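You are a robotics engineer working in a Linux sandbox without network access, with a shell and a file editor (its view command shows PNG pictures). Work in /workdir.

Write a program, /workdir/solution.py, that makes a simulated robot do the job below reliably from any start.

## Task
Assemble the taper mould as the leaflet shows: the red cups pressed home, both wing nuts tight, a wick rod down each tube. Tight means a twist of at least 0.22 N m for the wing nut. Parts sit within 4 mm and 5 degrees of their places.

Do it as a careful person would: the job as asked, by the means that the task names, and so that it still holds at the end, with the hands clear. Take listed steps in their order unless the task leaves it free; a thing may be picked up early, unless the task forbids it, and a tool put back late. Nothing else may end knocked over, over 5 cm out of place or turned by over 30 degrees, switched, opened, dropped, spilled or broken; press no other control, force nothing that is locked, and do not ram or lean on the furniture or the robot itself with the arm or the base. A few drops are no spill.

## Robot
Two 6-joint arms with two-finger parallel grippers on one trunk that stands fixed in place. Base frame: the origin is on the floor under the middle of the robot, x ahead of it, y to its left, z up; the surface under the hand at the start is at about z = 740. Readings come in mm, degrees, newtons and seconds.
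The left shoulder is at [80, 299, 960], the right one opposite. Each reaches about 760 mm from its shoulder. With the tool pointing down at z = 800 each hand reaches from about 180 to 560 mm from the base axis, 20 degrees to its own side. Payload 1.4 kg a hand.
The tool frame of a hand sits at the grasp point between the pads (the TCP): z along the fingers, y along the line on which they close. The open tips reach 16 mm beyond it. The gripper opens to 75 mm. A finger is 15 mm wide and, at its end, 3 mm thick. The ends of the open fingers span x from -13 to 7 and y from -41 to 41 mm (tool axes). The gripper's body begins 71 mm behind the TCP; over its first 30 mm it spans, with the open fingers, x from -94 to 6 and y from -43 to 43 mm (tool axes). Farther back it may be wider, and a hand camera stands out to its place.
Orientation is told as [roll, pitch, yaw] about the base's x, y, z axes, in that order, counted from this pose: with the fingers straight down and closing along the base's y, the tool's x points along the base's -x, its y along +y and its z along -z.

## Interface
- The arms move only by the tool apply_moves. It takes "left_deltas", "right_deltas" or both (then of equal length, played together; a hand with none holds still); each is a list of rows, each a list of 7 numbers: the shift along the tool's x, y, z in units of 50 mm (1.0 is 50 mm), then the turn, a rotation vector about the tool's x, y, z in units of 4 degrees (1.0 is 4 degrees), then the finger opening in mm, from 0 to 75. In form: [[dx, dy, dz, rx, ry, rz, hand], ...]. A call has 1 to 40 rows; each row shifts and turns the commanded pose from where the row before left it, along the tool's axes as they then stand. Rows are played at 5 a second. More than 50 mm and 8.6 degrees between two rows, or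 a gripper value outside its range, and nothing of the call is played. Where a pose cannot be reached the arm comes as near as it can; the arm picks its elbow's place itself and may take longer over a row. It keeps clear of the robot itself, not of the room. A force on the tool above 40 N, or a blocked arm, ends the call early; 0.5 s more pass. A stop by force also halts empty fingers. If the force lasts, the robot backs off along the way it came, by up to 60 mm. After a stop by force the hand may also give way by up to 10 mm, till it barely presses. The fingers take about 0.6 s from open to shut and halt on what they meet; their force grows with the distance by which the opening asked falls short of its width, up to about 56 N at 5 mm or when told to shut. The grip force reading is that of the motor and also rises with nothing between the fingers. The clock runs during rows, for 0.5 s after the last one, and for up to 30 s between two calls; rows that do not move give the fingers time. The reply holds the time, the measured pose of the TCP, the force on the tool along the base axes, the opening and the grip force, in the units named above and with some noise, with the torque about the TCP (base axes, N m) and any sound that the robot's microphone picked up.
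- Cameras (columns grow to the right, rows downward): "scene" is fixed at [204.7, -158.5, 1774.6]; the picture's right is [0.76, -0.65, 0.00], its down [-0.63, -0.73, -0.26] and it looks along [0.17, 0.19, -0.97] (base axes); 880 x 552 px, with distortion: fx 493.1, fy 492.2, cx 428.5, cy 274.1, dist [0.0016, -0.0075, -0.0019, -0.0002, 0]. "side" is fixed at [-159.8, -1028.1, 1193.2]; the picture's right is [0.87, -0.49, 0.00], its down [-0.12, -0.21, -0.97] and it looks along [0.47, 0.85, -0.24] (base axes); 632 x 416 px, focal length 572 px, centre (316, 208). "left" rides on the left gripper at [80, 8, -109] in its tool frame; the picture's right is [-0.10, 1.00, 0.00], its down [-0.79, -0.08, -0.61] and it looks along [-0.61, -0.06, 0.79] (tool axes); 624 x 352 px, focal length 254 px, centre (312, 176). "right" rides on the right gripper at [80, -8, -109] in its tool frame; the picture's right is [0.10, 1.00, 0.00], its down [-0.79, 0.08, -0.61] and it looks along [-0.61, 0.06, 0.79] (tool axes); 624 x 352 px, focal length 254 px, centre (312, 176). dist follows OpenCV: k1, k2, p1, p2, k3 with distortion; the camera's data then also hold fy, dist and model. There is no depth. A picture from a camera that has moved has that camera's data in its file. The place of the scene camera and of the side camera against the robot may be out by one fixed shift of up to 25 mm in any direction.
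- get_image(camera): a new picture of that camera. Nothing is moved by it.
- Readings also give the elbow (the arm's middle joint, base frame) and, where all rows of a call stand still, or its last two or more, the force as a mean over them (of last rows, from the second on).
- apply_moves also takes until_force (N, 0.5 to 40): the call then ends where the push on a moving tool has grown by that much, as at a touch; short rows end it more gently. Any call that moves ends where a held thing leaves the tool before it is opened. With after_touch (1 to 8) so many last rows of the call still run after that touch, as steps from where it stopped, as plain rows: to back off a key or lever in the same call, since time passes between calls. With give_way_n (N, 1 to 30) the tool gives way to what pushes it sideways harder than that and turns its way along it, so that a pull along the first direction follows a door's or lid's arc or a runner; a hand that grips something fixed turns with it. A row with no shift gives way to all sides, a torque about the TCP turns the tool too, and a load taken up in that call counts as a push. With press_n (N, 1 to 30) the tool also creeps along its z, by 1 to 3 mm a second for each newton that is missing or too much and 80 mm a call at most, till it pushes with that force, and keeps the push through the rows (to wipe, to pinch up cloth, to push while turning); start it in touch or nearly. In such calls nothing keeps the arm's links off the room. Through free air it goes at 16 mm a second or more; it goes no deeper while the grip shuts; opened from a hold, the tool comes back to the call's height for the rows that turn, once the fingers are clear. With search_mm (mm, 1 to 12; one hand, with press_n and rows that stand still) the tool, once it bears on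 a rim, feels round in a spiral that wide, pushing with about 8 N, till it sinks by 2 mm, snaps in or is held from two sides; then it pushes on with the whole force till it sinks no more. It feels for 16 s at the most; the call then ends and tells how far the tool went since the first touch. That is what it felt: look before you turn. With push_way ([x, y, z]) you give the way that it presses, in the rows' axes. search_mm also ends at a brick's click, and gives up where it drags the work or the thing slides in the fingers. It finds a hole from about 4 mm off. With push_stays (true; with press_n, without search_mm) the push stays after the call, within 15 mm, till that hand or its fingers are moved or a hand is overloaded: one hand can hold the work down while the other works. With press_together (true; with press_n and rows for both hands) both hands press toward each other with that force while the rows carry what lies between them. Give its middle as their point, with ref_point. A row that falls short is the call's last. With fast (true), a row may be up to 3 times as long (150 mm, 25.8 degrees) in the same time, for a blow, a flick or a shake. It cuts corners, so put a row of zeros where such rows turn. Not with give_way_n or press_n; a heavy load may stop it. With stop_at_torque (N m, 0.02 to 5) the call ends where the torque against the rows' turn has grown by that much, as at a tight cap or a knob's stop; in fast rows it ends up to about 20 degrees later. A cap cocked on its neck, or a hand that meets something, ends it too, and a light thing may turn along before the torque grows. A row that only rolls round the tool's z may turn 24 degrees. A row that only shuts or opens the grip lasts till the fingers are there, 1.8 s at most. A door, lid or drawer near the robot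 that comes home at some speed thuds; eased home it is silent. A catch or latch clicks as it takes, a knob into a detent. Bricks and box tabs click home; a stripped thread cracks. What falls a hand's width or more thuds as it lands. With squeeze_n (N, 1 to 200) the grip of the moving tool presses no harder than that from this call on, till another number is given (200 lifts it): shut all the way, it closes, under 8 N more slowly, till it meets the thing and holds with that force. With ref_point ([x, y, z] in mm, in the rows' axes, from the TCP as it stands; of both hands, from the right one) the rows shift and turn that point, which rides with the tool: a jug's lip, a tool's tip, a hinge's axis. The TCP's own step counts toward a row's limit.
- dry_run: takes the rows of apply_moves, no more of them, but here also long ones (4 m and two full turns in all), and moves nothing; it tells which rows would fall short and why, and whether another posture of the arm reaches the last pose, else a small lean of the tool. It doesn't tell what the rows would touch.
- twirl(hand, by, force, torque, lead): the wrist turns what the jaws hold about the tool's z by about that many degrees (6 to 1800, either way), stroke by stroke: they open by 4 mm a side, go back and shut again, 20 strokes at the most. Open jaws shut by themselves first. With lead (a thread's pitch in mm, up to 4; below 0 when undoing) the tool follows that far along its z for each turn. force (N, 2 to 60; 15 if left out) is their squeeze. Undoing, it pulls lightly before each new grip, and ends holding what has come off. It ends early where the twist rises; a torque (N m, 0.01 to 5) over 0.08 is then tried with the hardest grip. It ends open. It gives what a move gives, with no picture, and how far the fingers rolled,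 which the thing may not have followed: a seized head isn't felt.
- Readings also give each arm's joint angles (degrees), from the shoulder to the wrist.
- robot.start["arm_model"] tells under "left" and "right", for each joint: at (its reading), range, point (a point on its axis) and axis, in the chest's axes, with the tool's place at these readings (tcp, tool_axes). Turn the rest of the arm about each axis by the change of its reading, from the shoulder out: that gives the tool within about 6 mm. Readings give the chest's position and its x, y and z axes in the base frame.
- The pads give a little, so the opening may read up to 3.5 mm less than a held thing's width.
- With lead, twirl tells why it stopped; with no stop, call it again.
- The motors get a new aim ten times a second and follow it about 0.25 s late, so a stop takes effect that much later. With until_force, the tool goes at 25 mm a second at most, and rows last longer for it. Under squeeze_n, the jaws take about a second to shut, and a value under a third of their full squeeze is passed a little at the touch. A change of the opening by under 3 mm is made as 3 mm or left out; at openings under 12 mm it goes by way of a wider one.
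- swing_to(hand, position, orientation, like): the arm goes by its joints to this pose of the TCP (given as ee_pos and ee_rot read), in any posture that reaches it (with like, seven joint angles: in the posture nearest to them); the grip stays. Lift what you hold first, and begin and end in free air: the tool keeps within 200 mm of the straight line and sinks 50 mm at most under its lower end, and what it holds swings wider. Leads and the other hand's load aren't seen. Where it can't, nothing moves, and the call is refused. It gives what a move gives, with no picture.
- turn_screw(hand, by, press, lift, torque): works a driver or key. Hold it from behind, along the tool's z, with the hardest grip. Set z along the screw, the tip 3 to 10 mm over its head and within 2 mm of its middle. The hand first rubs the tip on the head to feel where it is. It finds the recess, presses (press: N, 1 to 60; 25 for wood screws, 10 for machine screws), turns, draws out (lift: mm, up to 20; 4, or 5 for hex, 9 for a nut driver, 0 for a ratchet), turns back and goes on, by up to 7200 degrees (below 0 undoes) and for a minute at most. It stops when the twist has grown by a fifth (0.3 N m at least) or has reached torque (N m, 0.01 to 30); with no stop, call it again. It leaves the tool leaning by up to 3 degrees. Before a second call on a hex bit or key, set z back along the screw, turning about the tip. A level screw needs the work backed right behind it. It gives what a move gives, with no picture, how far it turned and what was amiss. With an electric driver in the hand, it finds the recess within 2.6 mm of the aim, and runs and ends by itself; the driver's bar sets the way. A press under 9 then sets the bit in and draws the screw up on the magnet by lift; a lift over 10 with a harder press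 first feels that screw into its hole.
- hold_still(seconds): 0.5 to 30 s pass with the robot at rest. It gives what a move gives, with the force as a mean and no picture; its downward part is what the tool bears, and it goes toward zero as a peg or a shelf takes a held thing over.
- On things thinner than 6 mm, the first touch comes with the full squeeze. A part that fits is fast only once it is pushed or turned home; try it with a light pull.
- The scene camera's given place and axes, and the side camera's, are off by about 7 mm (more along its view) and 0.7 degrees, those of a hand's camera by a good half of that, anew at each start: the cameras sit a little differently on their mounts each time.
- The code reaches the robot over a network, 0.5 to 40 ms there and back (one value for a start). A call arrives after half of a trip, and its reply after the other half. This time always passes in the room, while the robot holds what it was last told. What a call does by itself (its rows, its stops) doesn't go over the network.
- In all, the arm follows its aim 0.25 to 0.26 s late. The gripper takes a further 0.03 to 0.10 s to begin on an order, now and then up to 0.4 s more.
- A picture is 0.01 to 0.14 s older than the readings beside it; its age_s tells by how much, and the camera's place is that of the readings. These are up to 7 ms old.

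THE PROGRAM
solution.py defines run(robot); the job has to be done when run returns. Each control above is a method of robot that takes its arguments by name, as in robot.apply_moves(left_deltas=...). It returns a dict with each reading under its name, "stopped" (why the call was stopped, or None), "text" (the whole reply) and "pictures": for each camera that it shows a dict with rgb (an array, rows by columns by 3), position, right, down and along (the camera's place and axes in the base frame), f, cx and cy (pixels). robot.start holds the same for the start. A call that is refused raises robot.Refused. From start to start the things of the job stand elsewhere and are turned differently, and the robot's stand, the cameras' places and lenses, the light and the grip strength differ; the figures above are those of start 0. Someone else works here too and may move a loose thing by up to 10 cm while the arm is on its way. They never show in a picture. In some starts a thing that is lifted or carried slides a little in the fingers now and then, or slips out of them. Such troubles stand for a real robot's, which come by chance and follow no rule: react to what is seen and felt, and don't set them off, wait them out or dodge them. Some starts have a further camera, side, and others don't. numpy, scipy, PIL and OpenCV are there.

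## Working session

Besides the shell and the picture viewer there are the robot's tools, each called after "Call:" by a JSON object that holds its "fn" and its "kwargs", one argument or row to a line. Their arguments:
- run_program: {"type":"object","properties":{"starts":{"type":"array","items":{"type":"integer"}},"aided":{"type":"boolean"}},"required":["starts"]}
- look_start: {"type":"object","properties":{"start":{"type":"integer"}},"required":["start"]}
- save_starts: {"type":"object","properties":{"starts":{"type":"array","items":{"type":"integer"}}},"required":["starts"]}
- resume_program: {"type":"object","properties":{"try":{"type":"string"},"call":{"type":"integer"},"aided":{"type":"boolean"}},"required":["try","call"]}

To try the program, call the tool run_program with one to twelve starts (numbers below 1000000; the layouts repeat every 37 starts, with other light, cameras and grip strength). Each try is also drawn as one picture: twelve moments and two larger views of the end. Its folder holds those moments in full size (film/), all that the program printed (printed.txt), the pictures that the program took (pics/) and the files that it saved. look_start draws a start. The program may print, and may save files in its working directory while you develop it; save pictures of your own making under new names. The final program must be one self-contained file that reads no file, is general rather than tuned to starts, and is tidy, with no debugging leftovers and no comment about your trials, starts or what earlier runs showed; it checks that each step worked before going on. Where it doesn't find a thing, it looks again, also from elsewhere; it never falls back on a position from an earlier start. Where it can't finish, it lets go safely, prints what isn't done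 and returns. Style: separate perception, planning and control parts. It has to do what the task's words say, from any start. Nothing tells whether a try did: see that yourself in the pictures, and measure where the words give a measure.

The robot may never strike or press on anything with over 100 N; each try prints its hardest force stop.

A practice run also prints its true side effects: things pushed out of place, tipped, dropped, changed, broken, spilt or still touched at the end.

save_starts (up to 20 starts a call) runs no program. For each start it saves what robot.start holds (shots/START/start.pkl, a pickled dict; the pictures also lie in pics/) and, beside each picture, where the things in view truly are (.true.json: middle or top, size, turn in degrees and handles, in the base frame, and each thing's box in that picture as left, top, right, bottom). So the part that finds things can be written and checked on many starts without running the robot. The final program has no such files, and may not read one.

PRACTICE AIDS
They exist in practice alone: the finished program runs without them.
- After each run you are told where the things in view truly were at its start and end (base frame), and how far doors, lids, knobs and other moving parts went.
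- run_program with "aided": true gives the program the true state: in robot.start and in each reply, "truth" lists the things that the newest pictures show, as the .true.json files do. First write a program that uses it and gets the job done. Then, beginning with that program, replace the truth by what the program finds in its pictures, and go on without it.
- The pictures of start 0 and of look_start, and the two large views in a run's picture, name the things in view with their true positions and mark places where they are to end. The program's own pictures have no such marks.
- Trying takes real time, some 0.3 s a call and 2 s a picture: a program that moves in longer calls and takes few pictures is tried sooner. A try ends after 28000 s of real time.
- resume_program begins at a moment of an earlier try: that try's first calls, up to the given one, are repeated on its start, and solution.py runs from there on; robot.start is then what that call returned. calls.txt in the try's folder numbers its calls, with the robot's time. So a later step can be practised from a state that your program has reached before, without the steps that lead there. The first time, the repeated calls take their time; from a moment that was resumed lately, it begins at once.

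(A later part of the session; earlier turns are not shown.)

```bash
cd /workdir; cat dev/src/c_kinematics.py dev/src/d_edges.py dev/src/m_arm.py
```

```text
# ======================================================================================================
# Kinematics
# ======================================================================================================
# Joints are counted alike for both arms: azimuth, shoulder, elbow, wrist pitch, wrist lean, roll. At zero
# the upper arm stands upright, the forearm points ahead and the fingers point down.

SIDES = {"left": 1, "right": -1}
SHOULDER_OFFSET, UPPER_ARM, FOREARM, WRIST_LINK = 20.0, 264.0, 252.24, 74.0
WRIST_TO_TCP = np.array([44.0, 0.0, 166.3])
FINGERS_DOWN = np.diag([-1.0, 1.0, -1.0])
JOINT_ZERO = np.array([0, 0, 103.76, 76.24, 90, 0]) * DEG
JOINT_LOW = np.array([-148, -88, 2, -88, 2, -118]) * DEG - JOINT_ZERO
JOINT_HIGH = np.array([148, 118, 175, 88, 178, 118]) * DEG - JOINT_ZERO
LINK_WEIGHTS = np.array([1.4, 1.0, 0.45, 0.4, 0.7]) * 9.81e-3


def shoulder_frame(side):
    return pose(position=(60, 300 * SIDES[side], 960))


def read_pose(position, angles):
    return pose(Rotation.from_euler("xyz", angles, degrees=True).as_matrix() @ FINGERS_DOWN, position)


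def pose_angles(frame):
    return Rotation.from_matrix(rot(frame) @ FINGERS_DOWN).as_euler("xyz", degrees=True)


def read_joints(side, angles):
    mirror = SIDES[side]
    return (np.delete(angles, 2) * DEG - JOINT_ZERO) * [-mirror, 1, 1, 1, mirror, mirror]


def chain(joints):
    """Points and axes of the six joints, and the tool's pose, in the shoulder's frame."""
    azimuth, shoulder, elbow, pitch, lean, roll = np.moveaxis(joints, -1, 0)
    plane = about(EZ, azimuth)
    upper, fore, link = (plane @ about(EY, a) for a in (shoulder, shoulder + elbow, shoulder + elbow + pitch))
    tool = link @ about(EX, lean) @ about(EZ, roll) @ FINGERS_DOWN
    points = np.cumsum([0 * plane[..., 0], SHOULDER_OFFSET * plane[..., 0], UPPER_ARM * upper[..., 2],
                        FOREARM * fore[..., 0], -WRIST_LINK * link[..., 2], 0 * plane[..., 0]], 0)
    axes = [plane[..., 2], plane[..., 1], plane[..., 1], plane[..., 1], link[..., 0], -tool[..., 2]]
    return np.moveaxis(points, 0, -2), np.stack(axes, -2), pose(tool, points[-1] + tool @ WRIST_TO_TCP)


def forward(joints):
    return chain(joints)[2]


def inverse(tool):
    """Joints for tool poses in the shoulder's frame, and how much farther the arm could stretch."""
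    wrist = pos(tool) - rot(tool) @ WRIST_TO_TCP
    azimuth = np.arctan2(wrist[..., 1], wrist[..., 0])
    m = about(EZ, -azimuth) @ rot(tool) @ FINGERS_DOWN
    pitch = np.arctan2(m[..., 0, 2], m[..., 2, 2])
    out = norm(wrist[..., :2]) - SHOULDER_OFFSET + WRIST_LINK * np.sin(pitch)
    up = wrist[..., 2] + WRIST_LINK * np.cos(pitch)
    span = np.hypot(out, up)
    bend = np.arccos(np.clip((span ** 2 - UPPER_ARM ** 2 - FOREARM ** 2) / (2 * UPPER_ARM * FOREARM), -1, 1))
    shoulder = np.arctan2(out, up) - np.arctan2(FOREARM * np.sin(bend), UPPER_ARM + FOREARM * np.cos(bend))
    elbow = bend - np.pi / 2
    joints = [azimuth, shoulder, elbow, pitch - shoulder - elbow, -np.arcsin(np.clip(m[..., 1, 2], -1, 1)),
              np.arctan2(m[..., 1, 0], m[..., 1, 1])]
    return np.stack(joints, -1), UPPER_ARM + FOREARM - span


def jacobian(joints, point=(0, 0, 0)):
    """Shift of a point that rides with the tool, and the tool's turn, for each joint (6 x 6)."""
    points, axes, tool = chain(joints)
    lever = carry(tool, point)[..., None, :] - points
    return np.swapaxes(np.concatenate([np.cross(axes, lever), axes], -1), -1, -2)


def gravity_torques(joints):
    """The torque in N m that the arm's own weight puts on each joint."""
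    points, axes, tool = chain(joints)
    hand = points[..., 4:5, :] + (rot(tool) @ (5, 0, 70))[..., None, :]
    centres = np.concatenate([(points[..., 1:4, :] + points[..., 2:5, :]) / 2, points[..., 4:5, :], hand], -2)
    beyond = np.arange(5) >= np.array([0, 0, 1, 2, 4, 4])[:, None]
    levers = ((centres[..., None, :, :] - points[..., None, :]) * (beyond * LINK_WEIGHTS)[..., None]).sum(-2)
    return (np.cross(levers, -EZ) * axes).sum(-1)


class ArmModel:
    """Where an arm and its camera truly are for given readings; learnt from sightings of the board.

    The unknowns are the shoulder's pose, the joints' offsets, their sag under the arm's weight, their play
    (which takes the side of the last motion), and the camera's seat on the hand.
    """

    BASE, OFFSET, SAG, PLAY, SEAT = (slice(i, i + 6) for i in range(0, 30, 6))
    EXPECTED = np.r_[0, 0, 0, np.r_[0, -0.8, 0, np.zeros(6), 0, 0.04, 0.03, 0.5, 0.15, 0.05,
                                    -0.16, -0.045, -0.02, -0.015, -0.05, -0.04] * DEG, np.zeros(6)]
    SPREAD = np.r_[18, 18, 8, np.r_[0.6, 0.6, 1.0, 1.5, 1.0, 1.0, 2.5, 2.5, 3.0, 0.01, 0.04, 0.04, 0.25, 0.3, 0.3,
                                    0.03, 0.02, 0.03, 0.03, 0.03, 0.04] * DEG, 4, 4, 4, np.full(3, 0.45 * DEG)]
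    UNEXPLAINED = np.diag(np.r_[np.full(3, 0.35), np.full(3, 0.06 * DEG)] ** 2)

    def __init__(self, shoulder, camera_seat):
        self.nominal_shoulder, self.nominal_seat = shoulder, camera_seat
        self.values, self.covariance = self.EXPECTED.copy(), np.diag(self.SPREAD ** 2)
        self.sightings, self.seat_sightings = [], []

    def shoulder(self, values=None):
        return nudged(self.nominal_shoulder, (self.values if values is None else values)[..., self.BASE])

    def seat(self, values=None):
        return nudged(self.nominal_seat, (self.values if values is None else values)[..., self.SEAT])

    def joint_errors(self, joints, sides, values=None):
        v = self.values if values is None else values
        return v[..., self.OFFSET] + v[..., self.SAG] * gravity_torques(joints) + v[..., self.PLAY] * sides

    def tool(self, joints, sides=0.0, values=None):
        return self.shoulder(values) @ forward(joints + self.joint_errors(joints, sides, values))

    def camera(self, joints, sides, values=None):
        return self.tool(joints, sides, values) @ self.seat(values)

    def solve(self, tool):
        """The joint readings at which the tool truly has these poses, and the stretch that is left."""
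        joints, stretch = inverse(invert(self.shoulder()) @ tool)
        return joints - self.joint_errors(joints, 0.0), stretch

    def _camera_slopes(self, joints, sides):
        steps = np.diag(self.SPREAD * 1e-3)
        moved = self.camera(joints[..., None, :], sides[..., None, :], self.values + steps)
        change = difference(moved, self.camera(joints, sides)[..., None, :, :]) / np.diag(steps)[:, None]
        return np.swapaxes(change, -1, -2)

    def camera_doubt(self, joints, sides):
        slopes = self._camera_slopes(joints, sides)
        return slopes @ self.covariance @ slopes.T + self.UNEXPLAINED

    def learn_seat(self, seat, information):
        self.seat_sightings.append((seat, information))
        self._refit()

    def learn(self, joints, sides, camera, information):
        weight = np.linalg.solve(np.eye(6) + information @ self.UNEXPLAINED, information)
        self.sightings.append((joints, sides, camera, weight))
        del self.sightings[12:-48]
        self._refit()

    def _refit(self):
        for _ in range(3):
            normal = np.diag(self.SPREAD ** -2.0)
            pull = normal @ (self.EXPECTED - self.values)
            for seat, information in self.seat_sightings:
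                weight = information / len(self.seat_sightings)
                normal[self.SEAT, self.SEAT] += weight
                pull[self.SEAT] += weight @ difference(seat, self.seat())
            if self.sightings:
                joints, sides, cameras, weights = map(np.array, zip(*self.sightings))
                slopes, errors = self._camera_slopes(joints, sides), difference(cameras, self.camera(joints, sides))
                misfit = np.einsum("ni,nij,nj->n", errors, weights, errors)
                weights = weights / (1 + misfit / (20 + 3 * np.median(misfit)))[:, None, None]
                weighted = np.swapaxes(slopes, 1, 2) @ weights
                normal += (weighted @ slopes).sum(0)
                pull += (weighted @ errors[..., None]).sum(0)[:, 0]
            self.covariance = np.linalg.inv(normal)
            self.values = self.values + self.covariance @ pull


# ======================================================================================================
# Perception: pictures and edges
# ======================================================================================================
# An edge list is an array (n, 3, 3): for each sample its point, its direction (the inside lies to the left
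# as seen from the camera), and the weights of log R, G, B whose sum rises from the inside to the outside.


class View:
    """A picture with its camera, and a mask of the pixels that nothing of the robot hides."""

    def __init__(self, picture, frame=np.eye(4)):
        self.rgb = picture["rgb"]
        self.focal = np.array([picture["f"], picture.get("fy", picture["f"])])
        self.centre = np.array([picture["cx"], picture["cy"]]) - 0.5
        self.distortion = picture.get("dist")
        u, _, vt = np.linalg.svd(np.stack([picture["right"], picture["down"], picture["along"]], 1))
        self.camera = frame @ pose(u @ vt, picture["position"])
        self.size = np.array(self.rgb.shape[1::-1])
        self.free = np.ones(self.rgb.shape[:2], np.uint8)
        self.mat_colour, self.likenesses = None, {}

    def depth(self, points):
        return (points - pos(self.camera)) @ axis_of(self.camera)

    def scale(self, points):
        """Pixels for each mm at these points."""
        return self.focal[0] / np.maximum(self.depth(points), 1)

    def _lens_shift(self, flat):
        if self.distortion is None:
            return 0
        k1, k2, p1, p2, k3 = self.distortion
        a, b = flat[..., 0], flat[..., 1]
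        r2 = np.minimum(a * a + b * b, 2)
        slant = np.stack([2 * p1 * a * b + p2 * (r2 + 2 * a * a), p1 * (r2 + 2 * b * b) + 2 * p2 * a * b], -1)
        return flat * (r2 * (k1 + r2 * (k2 + r2 * k3)))[..., None] + slant

    def lens_shift_at(self, pixel):
        return self._lens_shift((pixel - self.centre) / self.focal) * self.focal

    def project(self, points):
        local = (points - pos(self.camera)) @ rot(self.camera)
        flat = local[..., :2] / np.maximum(local[..., 2:], 1)
        return (flat + self._lens_shift(flat)) * self.focal + self.centre

    def ray(self, pixels):
        flat = (pixels - self.centre) / self.focal
        flat = flat - self._lens_shift(flat)
        return np.concatenate([flat, np.ones_like(flat[..., :1])], -1) @ rot(self.camera).T

    def at_height(self, pixels, height):
        ray = self.ray(pixels)
        return pos(self.camera) + ray * (height - pos(self.camera)[2]) / np.minimum(ray[..., 2:], -1e-3)

    def sample(self, image, pixels):
        column, row = np.moveaxis(np.clip(pixels + 0.5, 0, self.size - 1).astype(int), -1, 0)
        return image[row, column]

    def shows_pixels(self, pixels):
        return ((pixels > 2) & (pixels < self.size - 3)).all(-1) & (self.sample(self.free, pixels) > 0)

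    def shows(self, points):
        return (self.depth(points) > 20) & self.shows_pixels(self.project(points))

    def behind(self, points, screens):
        """Whether boxes, given by their bounds, stand between the points and the camera."""
        way = pos(self.camera) - points
        way = np.where(abs(way) < 1e-9, 1e-9, way)
        shares = (screens[None] - points[:, None, None]) / way[:, None, None]
        enter, leave = shares.min(2).max(2), shares.max(2).min(2)
        return ((leave > enter) & (enter * norm(way)[:, None] > 3) & (enter < 1)).any(1)

    def paint(self, image, pieces, value, margin=0):
        """Fills the outlines of convex pieces into an image."""
        for piece in pieces:
            depths = self.depth(piece) - 8
            if depths.min() < 0 < depths.max():
                front, back = grid(np.flatnonzero(depths > 0), np.flatnonzero(depths <= 0))
                share = depths[front] / (depths[front] - depths[back])
                piece = np.r_[piece[depths > 0], piece[front] + share[:, None] * (piece[back] - piece[front])]
            if depths.max() > 0:
                outline = cv2.convexHull((np.clip(self.project(piece), -3e4, 3e4) * 8).astype(np.int32))
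                cv2.fillConvexPoly(image, outline, value, shift=3)
                if margin:
                    cv2.polylines(image, [outline], True, value, 2 * margin, shift=3)
        return image

    def hide(self, pieces, margin=3):
        self.paint(self.free, pieces, 0, margin)

    def cue(self, contrast, blur=0.0):
        """How much each pixel looks like the inside of an edge with this contrast."""
        image = np.log(self.rgb + np.float32(12)) @ -np.float32(contrast)
        return cv2.GaussianBlur(image, (0, 0), blur) if blur else image


def path_edges(points, contrast, spacing, trim=0.0):
    """Samples along a polyline, but for a stretch at each corner."""
    edges = [np.zeros((0, 3, 3))]
    for a, b in zip(points[:-1], points[1:]):
        length, way = norm(b - a) - 2 * trim, unit(b - a)
        count = max(1, int(length / spacing))
        places = a + (trim + (np.arange(count) + 0.5) / count * length)[:, None] * way
        edges.append(np.stack(np.broadcast_arrays(places, way, contrast), 1))
    return np.concatenate(edges)


def circle_edges(centre, radius, contrast, count=24):
    angles = np.arange(count) * 2 * np.pi / count
    return np.stack(np.broadcast_arrays(centre + radius * heading(angles), heading(angles + np.pi / 2), contrast), 1)


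def moved_edges(frame, edges):
    return np.stack([carry(frame, edges[:, 0]), edges[:, 1] @ rot(frame).T, edges[:, 2]], 1)


def silhouette_edges(view, pieces, contrast, spacing=2.5):
    """Samples along the outline that a set of convex pieces has in a view."""
    outlines, edges = [], []
    for piece in pieces:
        pixels = view.project(piece).astype(np.float32)
        order = cv2.convexHull(pixels, clockwise=True, returnPoints=False)[:, 0]
        ring, flat = piece[np.r_[order, order[0]]], pixels[np.r_[order, order[0]]]
        run = np.r_[0, np.cumsum(norm(np.diff(flat, axis=0)))]
        stations = np.linspace(0, run[-1], int(np.clip(run[-1] / spacing, 8, 120)), endpoint=False)
        side = np.minimum(np.searchsorted(run, stations, "right") - 1, len(order) - 1)
        share = ((stations - run[side]) / (run[side + 1] - run[side] + 1e-9))[:, None]
        way = ring[side + 1] - ring[side]
        edges.append(np.stack(np.broadcast_arrays(ring[side] + share * way, unit(way), contrast), 1))
        outlines.append(flat)
    for i, own in enumerate(edges):
        pixels = view.project(own[:, 0])
        for flat in outlines[:i] + outlines[i + 1:]:
            way = unit(np.diff(flat, axis=0))
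            offset = pixels[:, None] - flat[:-1]
            outside = (offset[..., 1] * way[:, 0] - offset[..., 0] * way[:, 1]).max(1) > 0.7
            own, pixels = own[outside], pixels[outside]
        edges[i] = own
    return np.concatenate(edges)


def search_edges(view, edges, reach):
    """Looks for each edge within some pixels; gives the pixels found, the normals, and the steps' heights."""
    pixels = view.project(edges[:, 0])
    along = unit(view.project(edges[:, 0] + 0.1 * edges[:, 1]) - pixels)
    normals = np.stack([-along[:, 1], along[:, 0]], 1)
    offsets = np.arange(-reach - 3, reach + 3.01, 0.5)
    lines = pixels[:, None] + offsets[:, None] * normals[:, None]
    strips = [cv2.remap(view.rgb, (lines + k * along[:, None]).astype(np.float32), None, cv2.INTER_LINEAR,
                        borderMode=cv2.BORDER_REPLICATE) for k in (-1, 0, 1)]
    profile = np.mean(strips, 0, dtype=np.float32)
    cue = np.einsum("nsc,nc->ns", np.log(profile + 12), edges[:, 2])
    steps = cue[:, 9:-3] - cue[:, 3:-9]
    best = np.argmax(np.minimum(steps, 1.2) * (1 - 0.5 * (offsets[6:-6] / reach) ** 2), 1)
    rows, near = np.arange(len(edges)), np.arange(-4, 5)
    light = profile[rows[:, None], best[:, None] + 6 + near] ** 2.2
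    inside, outside = light[:, 0], light[:, -1]
    own_share = (outside * inside).sum(1) / ((inside * inside).sum(1) + 1e-6)
    by_colour = abs(edges[:, 2].sum(1)) < 1e-6
    change = outside - inside * np.where(by_colour, own_share, 1)[:, None]
    slope = np.einsum("nkc,nc->nk", light[:, 2:] - light[:, :-2], change)
    slope = np.maximum(slope - 0.4 * slope.max(1, keepdims=True), 0) + 1e-9
    found = pixels + (offsets[best + 6] + 0.5 * (slope @ near[1:-1]) / slope.sum(1))[:, None] * normals
    return found, normals, steps[rows, best] * view.shows_pixels(found)


@dataclass
class Fit:
    """A pose found from edges: how well they fix it, and how many of those in sight were found there."""

    frame: np.ndarray
    information: np.ndarray
    found: int = 0
    sought: int = 0
    surprise: float = 0.0

    @property
    def share(self):
        return self.found / max(self.sought, 1)


def fit_pose(views, outline, start, doubt, reaches, guess=None):
    """Moves a frame till the edges that outline(view, frame) gives lie on those in the pictures.

    The frame is believed to be near start, with the covariance doubt.
    """
    fit, prior = Fit(start if guess is None else guess, np.zeros((6, 6))), np.linalg.inv(doubt)
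    for reach in reaches:
        matches, fit.sought = [], 0
        for view in views:
            edges = outline(view, fit.frame)
            edges = edges[view.shows(edges[:, 0])]
            fit.sought += len(edges)
            if len(edges):
                pixels, normals, steps = search_edges(view, edges, reach)
                seen = steps > 0.15
                matches.append((view, carry(invert(fit.frame), edges[seen, 0]), pixels[seen], normals[seen]))
        if not matches:
            fit.found = 0
            break
        tolerance = max(0.6, reach / 4)
        for _ in range(3):
            errors, slopes = map(np.concatenate, zip(*(edge_equations(fit.frame, *match) for match in matches)))
            weighted = slopes.T / (1 + (errors / tolerance) ** 2) ** 2 / tolerance ** 2
            fit.information, fit.found = weighted @ slopes, int((abs(errors) < 1).sum())
            pull = weighted @ errors + prior @ difference(start, fit.frame)
            fit.frame = nudged(fit.frame, np.linalg.solve(fit.information + prior, pull))
    step = difference(fit.frame, start)
    fit.surprise = step @ prior @ step
    return fit


def edge_equations(frame, view, local_points, pixels, normals):
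    points = carry(frame, local_points)
    seen = (points - pos(view.camera)) @ rot(view.camera)
    depth, across = np.maximum(seen[:, 2:], 1), normals * view.focal
    slopes = np.c_[across / depth, -(across * seen[:, :2]).sum(1, keepdims=True) / depth ** 2] @ rot(view.camera).T
    return ((pixels - view.project(points)) * normals).sum(1), np.c_[slopes, np.cross(points - pos(frame), slopes)]


def fit_camera(views, outline, start, doubt, reaches, guess=None):
    """Finds the camera's pose from the edges of fixed things, which outline(view) gives."""
    for view in views:
        view.camera = start
    guess = None if guess is None else start @ invert(guess) @ start
    edges = {view: outline(view) for view in views}
    fit = fit_pose(views, lambda view, frame: moved_edges(frame @ invert(start), edges[view]), start, doubt, reaches,
                   guess)
    fit.frame = start @ invert(fit.frame) @ start
    return fit


def spread(shift, angle, frame=np.eye(4)):
    """A pose's covariance from its deviations in mm and degrees along a frame's axes."""
    axes = np.kron(np.eye(2), rot(frame))
    return axes @ np.diag(np.r_[np.ones(3) * shift, np.ones(3) * angle * DEG] ** 2) @ axes.T
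# ======================================================================================================
# Control: one arm
# ======================================================================================================

JOINT_STIFFNESS = np.array([80, 80, 80, 10, 10, 10]) * 1e3
JOINT_DRAG = np.array([0.25, 0.7, 0.6, 0.45, 0.42, 0.44]) * DEG
ROWS_PER_CALL = 40
ROW_UNITS = np.array([50, 50, 50, 4 * DEG, 4 * DEG, 4 * DEG])
SHAKE = JOINT_DRAG * (1.6, 1, -1, 1, 1, 1)


class Interrupted(Exception):
    """A move didn't end as planned."""


class Arm:
    """Moves one arm by its joints, keeps track of what it was last told, and learns where it truly is."""

    def __init__(self, robot, side, board, random):
        self.robot, self.side, self.random = robot, side, random
        self._read(robot.start)
        self.command, self.command_known = self.joints, False
        self.opening, self.bias = WIDE_OPEN, np.zeros(6)
        picture = robot.start["pictures"][side]
        seat = invert(shoulder_frame(side) @ forward(self.joints)) @ View(picture).camera
        self.model = ArmModel(invert(board) @ shoulder_frame(side), seat)

    def _read(self, reply):
        def reading(name):
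            return np.array(reply[f"{self.side}_{name}"], float)

        joints = read_joints(self.side, reading("joint angles"))
        reported = invert(shoulder_frame(self.side)) @ read_pose(reading("ee_pos"), reading("ee_rot"))
        weights = 1 / np.r_[np.full(3, 0.12), np.full(3, 0.08 * DEG)]
        slopes, gap = jacobian(joints) * weights[:, None], difference(reported, forward(joints)) * weights
        self.joints = joints + np.linalg.solve(slopes.T @ slopes + np.eye(6) / (0.07 * DEG) ** 2, slopes.T @ gap)
        self.force, self.moment = reading("wrist_force"), reading("moment")
        self.width, self.grip_force, self.reply = float(reading("gripper_width")), reading("finger_force"), reply

    @property
    def play_sides(self):
        return np.tanh((self.command - self.joints) / (0.15 * DEG))

    @property
    def tool(self):
        return self.model.tool(self.joints, self.play_sides)

    def play(self, commands, opening=None, **options):
        """Plays one row for each commanded joint vector. Gives the reason if the robot stopped it early."""
        self.opening = self.opening if opening is None else float(np.clip(opening, 0, WIDE_OPEN))
        for first in range(0, len(commands), ROWS_PER_CALL):
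            rows, frame = [], forward(self.command)
            for goal in forward(np.array(commands[first:first + ROWS_PER_CALL])):
                row = (difference(invert(frame) @ goal, np.eye(4)) / ROW_UNITS).round(3)
                frame = frame @ nudged(np.eye(4), row * ROW_UNITS)
                rows.append([*row.tolist(), self.opening])
            self._read(self.robot.apply_moves(**{f"{self.side}_deltas": rows}, **options))
            self.command = inverse(frame)[0]
            if self.reply["stopped"]:
                self.command, self.command_known = self.joints, False
                return self.reply["stopped"]
        return None

    def rest(self, rows=1, opening=None, **options):
        return self.play([self.command] * rows, opening, **options)

    def anchor(self):
        """Tells the robot the present pose outright, so that the rows start from a known one. In free air only."""
        frame = shoulder_frame(self.side) @ forward(self.joints)
        joints = self.joints
        try:
            self._read(self.robot.swing_to(hand=self.side, position=pos(frame).tolist(),
                                           orientation=pose_angles(frame).tolist()))
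        except self.robot.Refused:
            return
        self.command, self.command_known = joints, not self.reply["stopped"]

    def paced(self, path, speed):
        """Rows along a path of joint vectors, eased at both ends, at about this many mm for each row."""
        path = np.r_[self.command[None], path]
        frames = forward(path)
        steps = difference(frames[1:], frames[:-1])
        lengths = np.max([norm(steps[:, :3]), 290 * norm(steps[:, 3:]), 290 * abs(np.diff(path, axis=0)).max(1)], 0)
        run = np.r_[0, np.cumsum(lengths + 1e-6)]
        count = int(run[-1] / speed) + 2
        pace = np.minimum(1, np.minimum(np.arange(count) + 1, count - np.arange(count)) / 2.5)
        stations = np.cumsum(pace) / pace.sum() * run[-1]
        return np.stack([np.interp(stations, run, column) for column in path.T], 1)

    def follow(self, path, speed=30.0, opening=None, **options):
        """Moves along a path of joint readings, leading each joint by what its friction holds it back."""
        path = np.r_[self.joints[None], path]
        lead, leads = self.command - self.joints - self.bias, []
        for step in np.diff(path, axis=0):
            lead = np.clip(lead + 3 * step, -JOINT_DRAG, JOINT_DRAG)
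            leads.append(lead)
        return self.play(self.paced(path[1:] + self.bias + leads, speed), opening, **options)

    def shake(self, joints, rows=7, opening=None):
        """Rocks the joints round these readings, less and less, so that their friction leaves them there."""
        swings = np.r_[np.linspace(1.5, 0.6, rows) * (-1.0) ** np.arange(rows), 0]
        return self.play(joints + self.bias + swings[:, None] * SHAKE, opening)

    def settle(self, goal, point=(0, 0, 0), tolerance=0.8, tries=4):
        """Brings a point that rides with the tool to its place at the goal pose. Gives the miss that is left."""
        joints = self.model.solve(goal)[0]
        for attempt in range(tries):
            self.shake(joints)
            self.bias = self.bias + (joints - self.joints) * (0.8 if attempt == 0 else 0.6)
            miss = carry(self.tool, point) - carry(goal, point)
            if norm(miss * (1, 1, 0.5)) < tolerance:
                break
        return miss

    def line(self, goal, start=None):
        """The joint readings along a straight way of the tool."""
        start = self.tool if start is None else start
        step = difference(goal, start)
        count = int(max(norm(step[:3]), 290 * norm(step[3:])) / 8) + 1
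        return self.model.solve(blend(start, goal, np.arange(1, count + 1) / count))[0]

    def look(self, hiding=()):
        """Takes a picture with the hand's camera and finds from the board where the camera truly was."""
        picture = self.robot.get_image(camera=self.side)["pictures"][self.side]
        view = View(picture)
        if self.width > WIDE_OPEN - 1 and len(self.model.seat_sightings) < 6:
            fit = locate_seat(picture, self.model.nominal_seat)
            if fit.share > 0.6:
                self.model.learn_seat(fit.frame, fit.information)
        view.camera = self.model.seat()
        view.hide(finger_pieces(self.width), 5)
        view.hide(HAND_BODY, 16)
        view.camera = self.model.camera(self.joints, self.play_sides)
        view.hide(hiding)
        fit = locate_camera(view, self.model.camera_doubt(self.joints, self.play_sides), self.random)
        view.located = fit.found > 50 and fit.share > 0.45 and fit.surprise < 60
        if view.located:
            self.model.learn(self.joints, self.play_sides, fit.frame, fit.information)
            view.camera = fit.frame
        view.tool, view.fit = view.camera @ invert(self.model.seat()), fit
        return view
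```

```bash
cd /workdir; cat dev/src/e_board.py dev/src/f_parts.py dev/src/g_workspace.py
```

```text
# ======================================================================================================
# Perception: the board and the fingers
# ======================================================================================================

FIXED_SCREENS = bounds([BASE, BLOCK, RACK] + POSTS, -1)


def box_edges(view, box, contrast, spacing, near_level):
    """The four sides of a box: the top edges of the far ones, the near ones at a given level or not at all."""
    low, high = box.min(0), box.max(0)
    ring = np.array([(low[0], low[1]), (high[0], low[1]), high[:2], (low[0], high[1]), low[:2]])
    edges = []
    for a, b in zip(ring[:-1], ring[1:]):
        near = np.cross(np.r_[b - a, 0], EZ)[:2] @ (pos(view.camera)[:2] - a) > 0
        level = near_level if near else high[2]
        if level:
            edges.append(path_edges(np.array([(*a, level), (*b, level)]), contrast, spacing, trim=6))
    return edges


def board_edges(view):
    edges = (box_edges(view, MAT, GREEN, 8, MAT[:, 2].max()) + box_edges(view, BASE, OFF_GREEN, 6, None)
             + box_edges(view, BLOCK, LIT_WOOD, 6, BLOCK_TOP) + box_edges(view, RACK, WOOD, 7, MAT_TOP)
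             + [circle_edges((0, y, BLOCK_TOP - 2.2), 16.5, HOLE_IN_WOOD) for y in SOCKETS]
             + [circle_edges((x, y, top), radius, LIT_WOOD, int(radius) + 3) for x, y, radius, top in PEGS])
    edges = np.concatenate(edges)
    return edges[~view.behind(edges[:, 0], FIXED_SCREENS)]


def colour_marks():
    """Places on and round the board, each with 1 where it is green and -1 where it is wood."""
    x, y = grid(np.arange(-190, 200, 20.0), np.arange(-410, 420, 20.0))
    on_mat = (x > -145) & (x < 165) & (abs(y) < 375)
    bare = ~((abs(x) < 50) & (abs(y) < 160)) & ~((x > 90) & (abs(y) < 160) & on_mat) & ~(abs(y + 320) < 30)
    marks = [np.c_[x, y, np.where(on_mat, MAT_TOP, TABLE_TOP), np.where(on_mat, 1, -1)][bare]]
    for box in (BLOCK, RACK):
        low, high = box.min(0), box.max(0)
        x, y = grid(np.arange(low[0] + 6, high[0], 14), np.arange(low[1] + 6, high[1], 14))
        marks.append(np.stack(np.broadcast_arrays(x, y, high[2], -2), 1))
    marks = np.concatenate(marks)
    return marks[:, :3], marks[:, 3]


def greenness(view, blur):
    return np.clip(3 * view.cue(GREEN, blur), -1, 1)


def likely_cameras(view, cameras, count):
    """Those of many camera poses from which the picture's colours suit the board best."""
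    points, signs = colour_marks()
    green, scores = greenness(view, 2.0), []
    for batch in np.array_split(cameras, len(cameras) // 200 + 1):
        seen = carry(view.camera @ invert(batch), points)
        scores.append((view.sample(green, view.project(seen)) * view.shows(seen)) @ signs)
    return cameras[np.argsort(-np.concatenate(scores))[:count]]


def locate_camera(view, doubt, random):
    """Fits a view's camera to the board. Where it may be far off, several rough guesses are tried."""
    start = view.camera
    blur = view.focal[0] * np.sqrt(np.trace(doubt[:3, :3]) / 200 ** 2 + np.trace(doubt[3:, 3:]))
    if blur < 5:
        fits = [fit_camera([view], board_edges, start, doubt, (8, 4, 3) if blur > 1.5 else (4, 3))]
    else:
        samples = nudged(start, random.multivariate_normal(np.zeros(6), doubt, 2000))
        fits = [fit_camera([view], board_edges, start, doubt, (24, 16, 10, 6, 3, 3), guess)
                for guess in [start, *likely_cameras(view, samples, 4)]]
    view.camera = start
    return max(fits, key=lambda fit: fit.found - fit.surprise)


def find_board(picture, random):
    """The board's frame in the robot's, from a picture of the scene camera; None if it doesn't show."""
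    view, step = View(picture), 6.0
    xs, ys = np.arange(0, 1100, step), np.arange(-900, 900, step)
    floor = np.stack(np.broadcast_arrays(xs[:, None], ys, MAT_TOP), -1)
    green = (view.sample(greenness(view, 1.0), view.project(floor)) * view.shows(floor)).astype(np.float32)
    points, signs = colour_marks()
    best = (-np.inf, None)
    for yaw in np.arange(-45, 45.1, 1.5) * DEG:
        cells = np.round(points @ about(EZ, yaw).T / step).astype(int)[:, :2] + 80
        pattern = np.zeros((161, 161), np.float32)
        np.add.at(pattern, tuple(cells.T), signs)
        scores = cv2.filter2D(green, -1, pattern, borderType=cv2.BORDER_CONSTANT)
        i, j = np.unravel_index(scores.argmax(), scores.shape)
        best = max(best, (scores[i, j], pose(about(EZ, yaw), (xs[i], ys[j], 0))), key=lambda entry: entry[0])
    view = View(picture, invert(best[1]))
    start = view.camera
    fit = fit_camera([view], board_edges, start, spread(20, 1.5), (10, 6, 3, 3))
    if fit.found < 80:
        return None
    board = best[1] @ start @ invert(fit.frame)
    return pose(about(EZ, np.arctan2(board[1, 0], board[0, 0])), carry(board, MAT_TOP * EZ) * (1, 1, 0))


def finger_edges(view):
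    outline = FINGER_OUTLINE + (0, WIDE_OPEN / 2, 0)
    return np.concatenate([path_edges(line, DARK, 2, trim=0.8) for line in (outline, outline[::-1] * (1, -1, 1))])


def locate_seat(picture, seat):
    """The camera's pose on the hand, from a picture of the open fingers."""
    view = View(picture)
    guesses = [shifted(seat, shift) for shift in np.r_[np.zeros((1, 3)), 7 * np.eye(3), -7 * np.eye(3)]]
    fits = [fit_camera([view], finger_edges, seat, spread(4, 0.45), (12, 6, 3, 2), guess) for guess in guesses]
    return max(fits, key=lambda fit: fit.found - fit.surprise)
# ======================================================================================================
# Perception: the parts
# ======================================================================================================

WORK_AREA = np.array([(-250, -480), (250, 480)])
LEAFLET = corners((-2, -210, 0), (4, 210, 297))
TUBE_RIM, CUP_BORE = 11.1, 13.3


def mat_colour(view):
    """The mat's log colour in this view; None if too little of it shows."""
    points, signs = colour_marks()
    points = points[(signs > 0) & view.shows(points)]
    return np.median(np.log(view.sample(view.rgb, view.project(points)) + 12.0), 0) if len(points) > 25 else None


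def likeness(view, kind):
    """For each pixel, from -50 to 100, how well its colour, set against the mat's, suits a kind of part."""
    if not view.likenesses:
        tints = cv2.GaussianBlur(np.log(view.rgb + np.float32(12)), (0, 0), 0.7) - np.float32(view.mat_colour)
        red, yellow, light = tints[..., 0] - tints[..., 1], tints[..., 1] - tints[..., 2], tints[..., 2]
        metal = np.min([(light - 0.25) / 2, 0.34 - red, 0.05 - yellow, 0.3 + yellow], 0)
        brass = np.minimum(yellow - 0.33, 0.75 - red)
        margins = {CUP.name: red - 0.66, NUT.name: brass, ROD.name: -0.3 - yellow, TUBE.name: metal, PLATE.name: metal}
        view.likenesses = {name: np.clip(margin * 1500, -50, 100).astype(np.int8) for name, margin in margins.items()}
    return view.likenesses[kind.name]


def find_leaflet(view):
    """The leaflet that leans behind the board, as a list of pieces."""
    x, y, yaw = grid(np.arange(175, 280, 5.0), np.arange(-200, 201, 8.0), np.arange(-16, 17, 4) * DEG)
    frames = pose(about(EZ, yaw) @ about(EY, 25 * DEG), np.c_[x, y, np.full(len(x), TABLE_TOP)])
    along, up = grid(np.r_[-230, -218, np.linspace(-202, 202, 13), 218, 230], [-20, -8, 8, 20, 50, 80])
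    points = carry(frames, np.c_[np.minimum(up, 0), along, np.maximum(up, 0)])
    signs = np.where((abs(along) < 210) & (up > 0), 1, -1)
    scores = (view.sample(likeness(view, PLATE), view.project(points)) > 0) * view.shows(points) @ signs
    return [carry(frames[scores.argmax()], LEAFLET)] if scores.max() > 0.3 * (signs > 0).sum() else []


def ground(points):
    """The height of what a part would lie on at these points."""
    height = np.full(points.shape[:-1], TABLE_TOP, np.float32)
    x, y = points[..., 0], points[..., 1]
    for low, high in bounds([BOARD, BASE, BLOCK, RACK] + RESTS):
        if x.max() > low[0] and x.min() < high[0] and y.max() > low[1] and y.min() < high[1]:
            inset = np.minimum(np.minimum(x - low[0], high[0] - x), np.minimum(y - low[1], high[1] - y))
            height = np.maximum(height, np.minimum(high[2], low[2] + 8 * (inset - 1.5)))
    return height


def lowered(kind, frames):
    """The poses, raised or lowered till the part touches the ground."""
    points = carry(frames, kind.wires)
    return shifted(frames, (ground(points) - points[..., 2]).max(-1)[..., None] * EZ)


def level_around(kind, middle):
    ring = middle + (kind.radius + 4) * heading(np.arange(12) * np.pi / 6)
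    return np.ptp(ground(np.r_[ring, (ring + middle) / 2])) < 1


class Patch:
    """The part of a picture round a place, in coarse cells, for trying many poses of a part at once."""

    def __init__(self, view, kind, middle, screens):
        self.view, self.kind = view, kind
        self.side = 2 * int((1.2 * kind.radius + 10) / kind.grain)
        self.cell = kind.grain * view.scale(middle)
        self.origin = view.project(middle) - self.cell * self.side / 2
        pixels = self.origin + self.cell * (np.stack(grid(*[np.arange(self.side)] * 2), 1) + 0.5)
        points = pos(view.camera) + view.ray(pixels) * view.depth(middle)
        near = screens[(screens[:, 0] < points.max(0) + 250).all(1) & (screens[:, 1] > points.min(0) - 250).all(1)]
        self.open = (view.shows_pixels(pixels) & ~view.behind(points, near)).astype(np.float32)
        self.values = view.sample(likeness(view, kind), pixels) * self.open / np.float32(100)
        if kind is ROD:
            self.values = np.maximum(self.values, view.sample(likeness(view, NUT), pixels) * self.open / 300)
        self.weight = np.clip(self.cell / 2, 0.2, 2)

    def covered(self, frames, points):
        to_camera = (invert(self.view.camera) @ frames).astype(np.float32)
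        seen = carry(to_camera, points)
        shift = self.view.centre - self.origin + self.view.lens_shift_at(self.origin)
        cells = (seen[..., :2] / np.maximum(seen[..., 2:], 1) * np.float32(self.view.focal / self.cell)
                 + np.float32(shift / self.cell))
        cells = np.clip(cells, 0, self.side - 1).astype(np.int32)
        covered = np.zeros((len(frames), self.side ** 2), np.float32)
        covered[np.arange(len(frames))[:, None], cells[..., 0] * self.side + cells[..., 1]] = 1
        return covered

    def scores(self, frames):
        batches = np.array_split(frames, len(frames) // 100 + 1)
        return np.concatenate([self.covered(batch, self.kind.skin) @ self.values for batch in batches])

    def evidence(self, frame):
        """The share of the part that is in sight, and the share of that which has the part's colour."""
        points = self.kind.skin
        covered = self.covered(frame[None], points[points[:, 2] > -15] if self.kind is ROD else points)[0]
        inner, outer = (cv2.dilate(covered.reshape(self.side, -1), np.ones((n, n))).ravel() for n in (5, 9))
        filled, spilt = (cells @ (self.values > 0.34) / max(cells @ self.open, 1) for cells in (covered, outer - inner))
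        return covered @ self.open / covered.sum(), filled - spilt * (2 if self.kind is TUBE else 0.5)


def rim_evidence(view, centres, screens=None, axes=np.eye(3)):
    """For tube rims at these centres: the share in sight, and how well a thin bright ring shows there."""
    spokes = heading(np.arange(16) * np.pi / 8) @ axes.T
    light = view.cue(BRIGHT)
    rings = [centres[:, None] + radius * spokes for radius in (TUBE_RIM, TUBE_RIM - 4, TUBE_RIM + 4)]
    rim, inner, outer = (cv2.remap(light, view.project(ring).astype(np.float32), None, cv2.INTER_LINEAR)
                         for ring in rings)
    seen = view.shows(rings[0]) & view.shows(rings[2]) & (unit(pos(view.camera) - rings[0]) @ axes[:, 2] > 0.5)
    if screens is not None:
        seen &= ~view.behind(rings[0].reshape(-1, 3), screens).reshape(seen.shape)
    ridge = np.clip((rim - np.maximum(inner, outer)) / 0.2, -0.5, 1)
    ridge[view.sample(likeness(view, CUP), view.project(rings[0])) > 0] = 0
    return seen.mean(1), 1.2 * (ridge * seen).sum(1) / np.maximum(seen.sum(1), 1)


def standing_tubes(view):
    """Poses at which a view shows the rim of a tube that stands on the mat, the clearest first."""
    top = MAT_TOP + 82
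    light = view.cue(BRIGHT)
    ridges = (cv2.morphologyEx(light, cv2.MORPH_TOPHAT, np.ones((3 + 2 * int(2 * view.scale(top * EZ)),) * 2)) > 0.15)
    x, y = grid(np.arange(-170, 190, 1.5), np.arange(-400, 400, 1.5))
    floor, shape = np.c_[x, y, np.full(len(x), top)], (len(np.unique(x)), -1)
    marked = (view.sample(ridges, view.project(floor)) & view.shows(floor)).reshape(shape).astype(np.float32)
    ring = (abs(norm(np.stack(np.mgrid[-9:10, -9:10], -1)) * 1.5 - TUBE_RIM) < 1.0).astype(np.float32)
    votes = cv2.filter2D(marked, -1, ring / ring.sum()).ravel()
    centres = floor[np.argsort(-votes)[:min(4000, (votes > 0.25).sum())]]
    frames = []
    if len(centres):
        share, quality = rim_evidence(view, centres)
        quality = quality * (share > 0.75)
        while quality.max() > 0.5 and len(frames) < 8:
            best = centres[quality.argmax()]
            frames.append(pose(position=best - 41 * EZ))
            quality[norm(centres - best) < 20] = 0
    return frames


def racked_rod(x, yaw=np.pi / 2):
    return pose(about(EZ, yaw), (x, RACK[:, 1].mean(), MAT_TOP - ROD.vertices[:, 2].min()))


def resting_plate():
    return pose(about(EZ, np.pi / 2), np.concatenate(RESTS).mean(0) * (1, 0, 0) + (RESTS[0][:, 2].max() + 4) * EZ)


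def standing_rods(view):
    """The poses that suit a view best for rods in the holes of the rack."""
    frames = []
    for x in RACK_HOLES:
        turned = racked_rod(x, np.arange(0, 180, 10) * DEG)
        if view.shows(pos(turned[0])):
            frames.append(turned[Patch(view, ROD, pos(turned[0]), FIXED_SCREENS).scores(turned).argmax()])
    return frames


def stands(part, kind):
    return part.kind is kind and part.tilt < 25 * DEG


def evidence(view, part, screens):
    """How much of a part a view should show, and how well it does show it there (both from 0 to 1)."""
    if view.depth(part.middle) < 50 or norm(view.project(part.middle) - view.centre) > norm(view.size):
        return 0.0, 0.0
    if stands(part, TUBE):
        x, y = grid(*[np.arange(-2, 2.1, 1.0)] * 2)
        share, quality = rim_evidence(view, carry(part.frame, np.c_[x, y, np.full(len(x), 41)]), screens,
                                      rot(part.frame))
        return share.mean(), quality.max()
    return Patch(view, part.kind, part.middle, screens).evidence(part.frame)


def blobs(view, kind, known):
    """The middle pixels of the patches of a kind's colour that no known piece explains, the largest first."""
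    mask = view.paint(((likeness(view, kind) > 0) & (view.free > 0)).astype(np.uint8), known, 0, 2)
    if view.scale(MAT_TOP * EZ + pos(view.camera) * (1, 1, 0)) > 0.8:
        mask = cv2.morphologyEx(mask, cv2.MORPH_OPEN, np.ones((3, 3)))
    _, _, stats, pixels = cv2.connectedComponentsWithStats(mask)
    places = view.at_height(pixels, MAT_TOP + 10)
    sizes = stats[:, cv2.CC_STAT_AREA] / view.scale(places) ** 2 / (len(kind.skin) * (0.7 * kind.grain) ** 2 / 4)
    inside = ((places[:, :2] > WORK_AREA[0]) & (places[:, :2] < WORK_AREA[1])).all(1)
    order = [i for i in np.argsort(-np.minimum(sizes, 1)) if i and inside[i] and 0.12 < sizes[i] < 6]
    return pixels[order[:8]]


def attitudes(kind, any_way):
    """Orientations to try for a part: as it rests on level ground, or leaning in any way."""
    yaws = about(EZ, np.arange(0, 360, 15 if kind is not PLATE else 5) * DEG)
    resting = np.concatenate([yaws @ swing(up, EZ) for up in kind.rests[kind is TUBE:]])
    if not any_way:
        return resting
    yaw, tilt, spin = grid(np.arange(0, 360, 24) * DEG, np.arange(25, 160, 22) * DEG,
                           np.arange(0, 1 if kind.round else 180, 22.5) * DEG)
    return np.r_[resting, about(EZ, yaw) @ about(EX, tilt) @ about(EZ, spin)]


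def nearest_rest(kind, frames):
    """For each pose, the direction that would point up if the part settled, in the board's frame."""
    ups = rot(frames)[..., 2, :]
    rests = np.r_[kind.rests, np.array(kind.rests) * (-1, -1, 1 if kind is NUT else -1)] + 0 * ups[..., None, :]
    if kind.round:
        rests[..., 1, :] = unit(ups * (1, 1, 0) + 1e-6 * EX)
    nearest = np.take_along_axis(rests, (rests * ups[..., None, :]).sum(-1).argmax(-1)[..., None, None], -2)
    return (rot(frames) @ np.swapaxes(nearest, -1, -2))[..., 0]


def unrest(kind, frames):
    return angle_between(nearest_rest(kind, frames), EZ)


def levelled(kind, frame):
    middle, rotation = carry(frame, kind.middle), swing(nearest_rest(kind, frame), EZ) @ rot(frame)
    return pose(rotation, middle - rotation @ kind.middle)


def hollowness(view, frames):
    """For the end of a cup that faces the camera: how much darker it is inside its rim, and how well it shows.

    The latter is negative where that end is the one that should be closed.
    """
    facing = (unit(pos(view.camera) - pos(frames)) * axis_of(frames)).sum(-1)
    end = 15 * np.sign(facing)[:, None, None] * axis_of(frames)[:, None]
    rim, bore = (carry(frames, radius * heading(np.arange(16) * np.pi / 8)) + end for radius in (14.3, 11))
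    seen = view.shows(rim) & view.shows(bore) & (view.sample(likeness(view, CUP), view.project(bore)) > 0)
    rim, bore = (np.log(view.sample(view.rgb, view.project(ring))[..., 0] + 12.0) for ring in (rim, bore))
    step = (np.clip(rim - bore, -0.2, 0.4) * seen).sum(1) / (seen.sum(1) + 1)
    return step, np.sign(facing) * np.clip((abs(facing) - 0.25) / 0.3, 0, 1) * seen.mean(1)


def search_pose(kind, views, ray_origin, ray, screens, random):
    """The pose, on the ground and near a ray, at which a part suits the colours in the views best."""
    def onto_ray(frames):
        for _ in range(2):
            middles = carry(frames, kind.middle)
            on_ray = ray_origin + ray * ((middles[:, 2] - ray_origin[2]) / ray[2])[:, None]
            frames = lowered(kind, shifted(frames, on_ray - middles))
        return frames

    def rate(frames):
        scores = sum(patch.weight * patch.scores(frames) for patch in patches)
        for patch in patches * (kind is CUP):
            step, shown = hollowness(patch.view, frames)
            scores += 20 * patch.weight * np.clip(step / 0.25, 0, 1) * np.maximum(shown, 0) * (axis_of(frames)[:, 2] > 0.5)
        middles = carry(frames, kind.middle)
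        unlikely = 0.08 * np.minimum(unrest(kind, frames) / (12 * DEG), 1) + 0.01 * (middles[:, 2] - ground(middles))
        return scores - abs(scores) * unlikely

    rough = ray_origin + ray * (MAT_TOP + 5 - ray_origin[2]) / ray[2]
    any_way = kind is NUT or (kind is CUP and not level_around(kind, rough))
    frames = onto_ray(lowered(kind, pose(attitudes(kind, any_way), rough)))
    middle = np.median(carry(frames, kind.middle), 0)
    patches = [Patch(view, kind, middle, screens) for view in views]
    scores = rate(frames)
    for size in (1.0, 0.8, 0.6, 0.4, 0.25):
        kept = np.argsort(-scores)[:int(4 + 20 * size ** 2)]
        parents = frames[np.resize(kept, 120)]
        steps = random.normal(size=(120, 6)) * size * np.r_[4, 4, 0, np.full(3, min(10, 220 / kind.radius) * DEG)]
        steps[:, 3:5] *= any_way * (random.random((120, 1)) < 0.6)
        children = nudged(parents, steps)
        children = shifted(children, steps[:, :3] + carry(parents, kind.middle) - carry(children, kind.middle))
        children = lowered(kind, children)
        frames, scores = np.r_[frames[kept], children], np.r_[scores[kept], rate(children)]
    return frames[scores.argmax()]


def top_up(part):
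    """The part's pose, with the open end of a cup or the upper end of a tube as its top."""
    votes = axis_of(part.frame)[2] + 0.1
    if part.kind is CUP:
        findings = [(*hollowness(view, part.frame[None]), view.scale(part.middle)) for view in part.views]
        votes = 1e-3 * votes + sum((step[0] - 0.17) * shown[0] * scale ** 2 for step, shown, scale in findings)
    return part.frame @ pose(about(EX, np.pi * (part.kind.round and votes < 0)))


def part_edges(view, kind, frame):
    """The edges that a part with this pose shows in a view."""
    pieces = [carry(frame, piece) for piece in kind.pieces]
    end = np.sign(axis_of(frame) @ (pos(view.camera) - pos(frame)))
    upper = frame if end > 0 else frame @ pose(about(EX, np.pi))
    facing = abs(unit(pos(view.camera) - carry(upper, kind.vertices[:, 2].max() * EZ)) @ axis_of(frame)) > 0.3
    edges = [silhouette_edges(view, pieces[:2] if kind is ROD else pieces, kind.colour)]
    if kind is CUP and end > 0 and facing:
        edges.append(moved_edges(frame, circle_edges(15 * EZ, CUP_BORE, HOLE_IN_WOOD)))
    if kind is TUBE and facing:
        rims = np.r_[circle_edges(41 * EZ, 12, BRIGHT, 32), circle_edges(41 * EZ, 10.2, -np.array(BRIGHT), 32)]
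        edges = edges * int(abs(axis_of(frame)[2]) < 0.5) + [moved_edges(upper, rims)]
    if kind is PLATE:
        holes = [circle_edges((x, 0, 4), 13.3, DARK) for x in SOCKETS]
        edges.append(moved_edges(upper, np.concatenate(holes)))
    return np.concatenate(edges)


def fit_part(part, doubt, screens, reaches=(5, 3, 2)):
    """Refines a part's pose on the edges in its views."""
    def outline(view, frame):
        edges = part_edges(view, part.kind, frame)
        return edges[~view.behind(edges[:, 0], screens)]

    return fit_pose(part.views, outline, part.frame, doubt, reaches)
# ======================================================================================================
# Perception: what is known of the table
# ======================================================================================================


class Workspace:
    """The parts that lie about or sit in the mould, kept up to date from every picture."""

    def __init__(self, board, random):
        self.random, self.platform = random, carry(invert(board), PLATFORM)
        self.parts, self.leaflet, self.views, self.mat_colours = [], None, [], {}

    def loose(self, kind):
        return [part for part in self.parts if part.kind is kind and part.place is None]

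    def mounted(self, kind):
        return {part.place: part for part in self.parts if part.kind is kind and part.place is not None}

    def pieces(self, but=None):
        return [piece for part in self.parts if part is not but for piece in part.pieces]

    def screens(self, but=None):
        return np.r_[FIXED_SCREENS, bounds(self.pieces(but), -1)]

    def prepare(self, view, camera):
        """Readies a view for judging colours. Tells whether that worked."""
        colour = mat_colour(view)
        view.mat_colour = self.mat_colours[camera] = self.mat_colours.get(camera) if colour is None else colour
        if view.mat_colour is not None and self.leaflet is None:
            self.leaflet = find_leaflet(view)
        view.hide((self.leaflet or []) + [self.platform], 4)
        return view.mat_colour is not None

    def take_in(self, view):
        """Drops the parts that a new view belies, and adds those that it shows besides."""
        self.views = self.views[-15:] + [view]
        for part in [part for part in self.parts if part.place is None]:
            share, quality = evidence(view, part, self.screens(part))
            closest = all(view.scale(part.middle) > 1.2 * other.scale(part.middle) for other in part.views)
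            if share > 0.6 and quality < (0.5 if closest else 0.15):
                self.parts.remove(part)
            elif share > 0.5 and quality > 0.4:
                self._add_view(part, view)
        self._consider(Part(PLATE, resting_plate()), view)
        for frame in standing_rods(view):
            self._consider(Part(ROD, frame), view)
        for kind in KINDS:
            if kind is not PLATE or not any(part.kind is PLATE for part in self.parts):
                self._seek(kind, view)
        for frame in standing_tubes(view):
            self._consider(Part(TUBE, frame), view)

    def _seek(self, kind, view):
        tried = []
        for _ in range(10):
            known = self.pieces() + POSTS + [BASE, BLOCK] * (kind in (TUBE, PLATE))
            fresh = [pixel for pixel in blobs(view, kind, known) if all(norm(pixel - old) > 3 for old in tried)]
            if not fresh:
                return
            tried.append(fresh[0])
            frame = search_pose(kind, [view], pos(view.camera), view.ray(fresh[0]), self.screens(), self.random)
            self._consider(Part(kind, frame), view)

    def _consider(self, part, view):
        if any(norm(other.middle - part.middle) < 20 or other.kind is part.kind is PLATE for other in self.parts):
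            return
        share, quality = evidence(view, part, self.screens())
        if share > 0.35 and quality > 0.5:
            for other in self.views:
                share, quality = evidence(other, part, self.screens())
                if other is view or (share > 0.5 and quality > 0.4):
                    self._add_view(part, other)
            part.frame = top_up(part)
            self.parts.append(part)

    @staticmethod
    def _add_view(part, view):
        """Keeps the three views that tell most: close ones, and those from other sides."""
        left, part.views = part.views + [view], []
        while left and len(part.views) < 3:
            def worth(candidate):
                apart = [angle_between(pos(candidate.camera) - part.middle, pos(kept.camera) - part.middle)
                         for kept in part.views]
                return candidate.scale(part.middle) * (0.4 + min(apart + [0.6]))
            part.views.append(left.pop(int(np.argmax([worth(candidate) for candidate in left]))))

    def sharpen(self, part):
        """Finds a loose part's pose as well as its views allow."""
        kind, screens = part.kind, self.screens(part)
        if not (stands(part, TUBE) or stands(part, ROD)):
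            eye = pos(part.views[0].camera)
            part.frame = search_pose(kind, part.views, eye, part.middle - eye, screens, self.random)
        resting = kind is not NUT and unrest(kind, part.frame) < 9 * DEG
        if resting:
            part.frame = lowered(kind, levelled(kind, part.frame))
        doubt = spread((3, 3, 0.3), (0.2, 0.2, 8)) if resting else spread((2, 2, 1.5), 8)
        fit = fit_part(part, doubt, screens)
        part.frame = fit.frame
        part.frame = top_up(part)
        return fit
```

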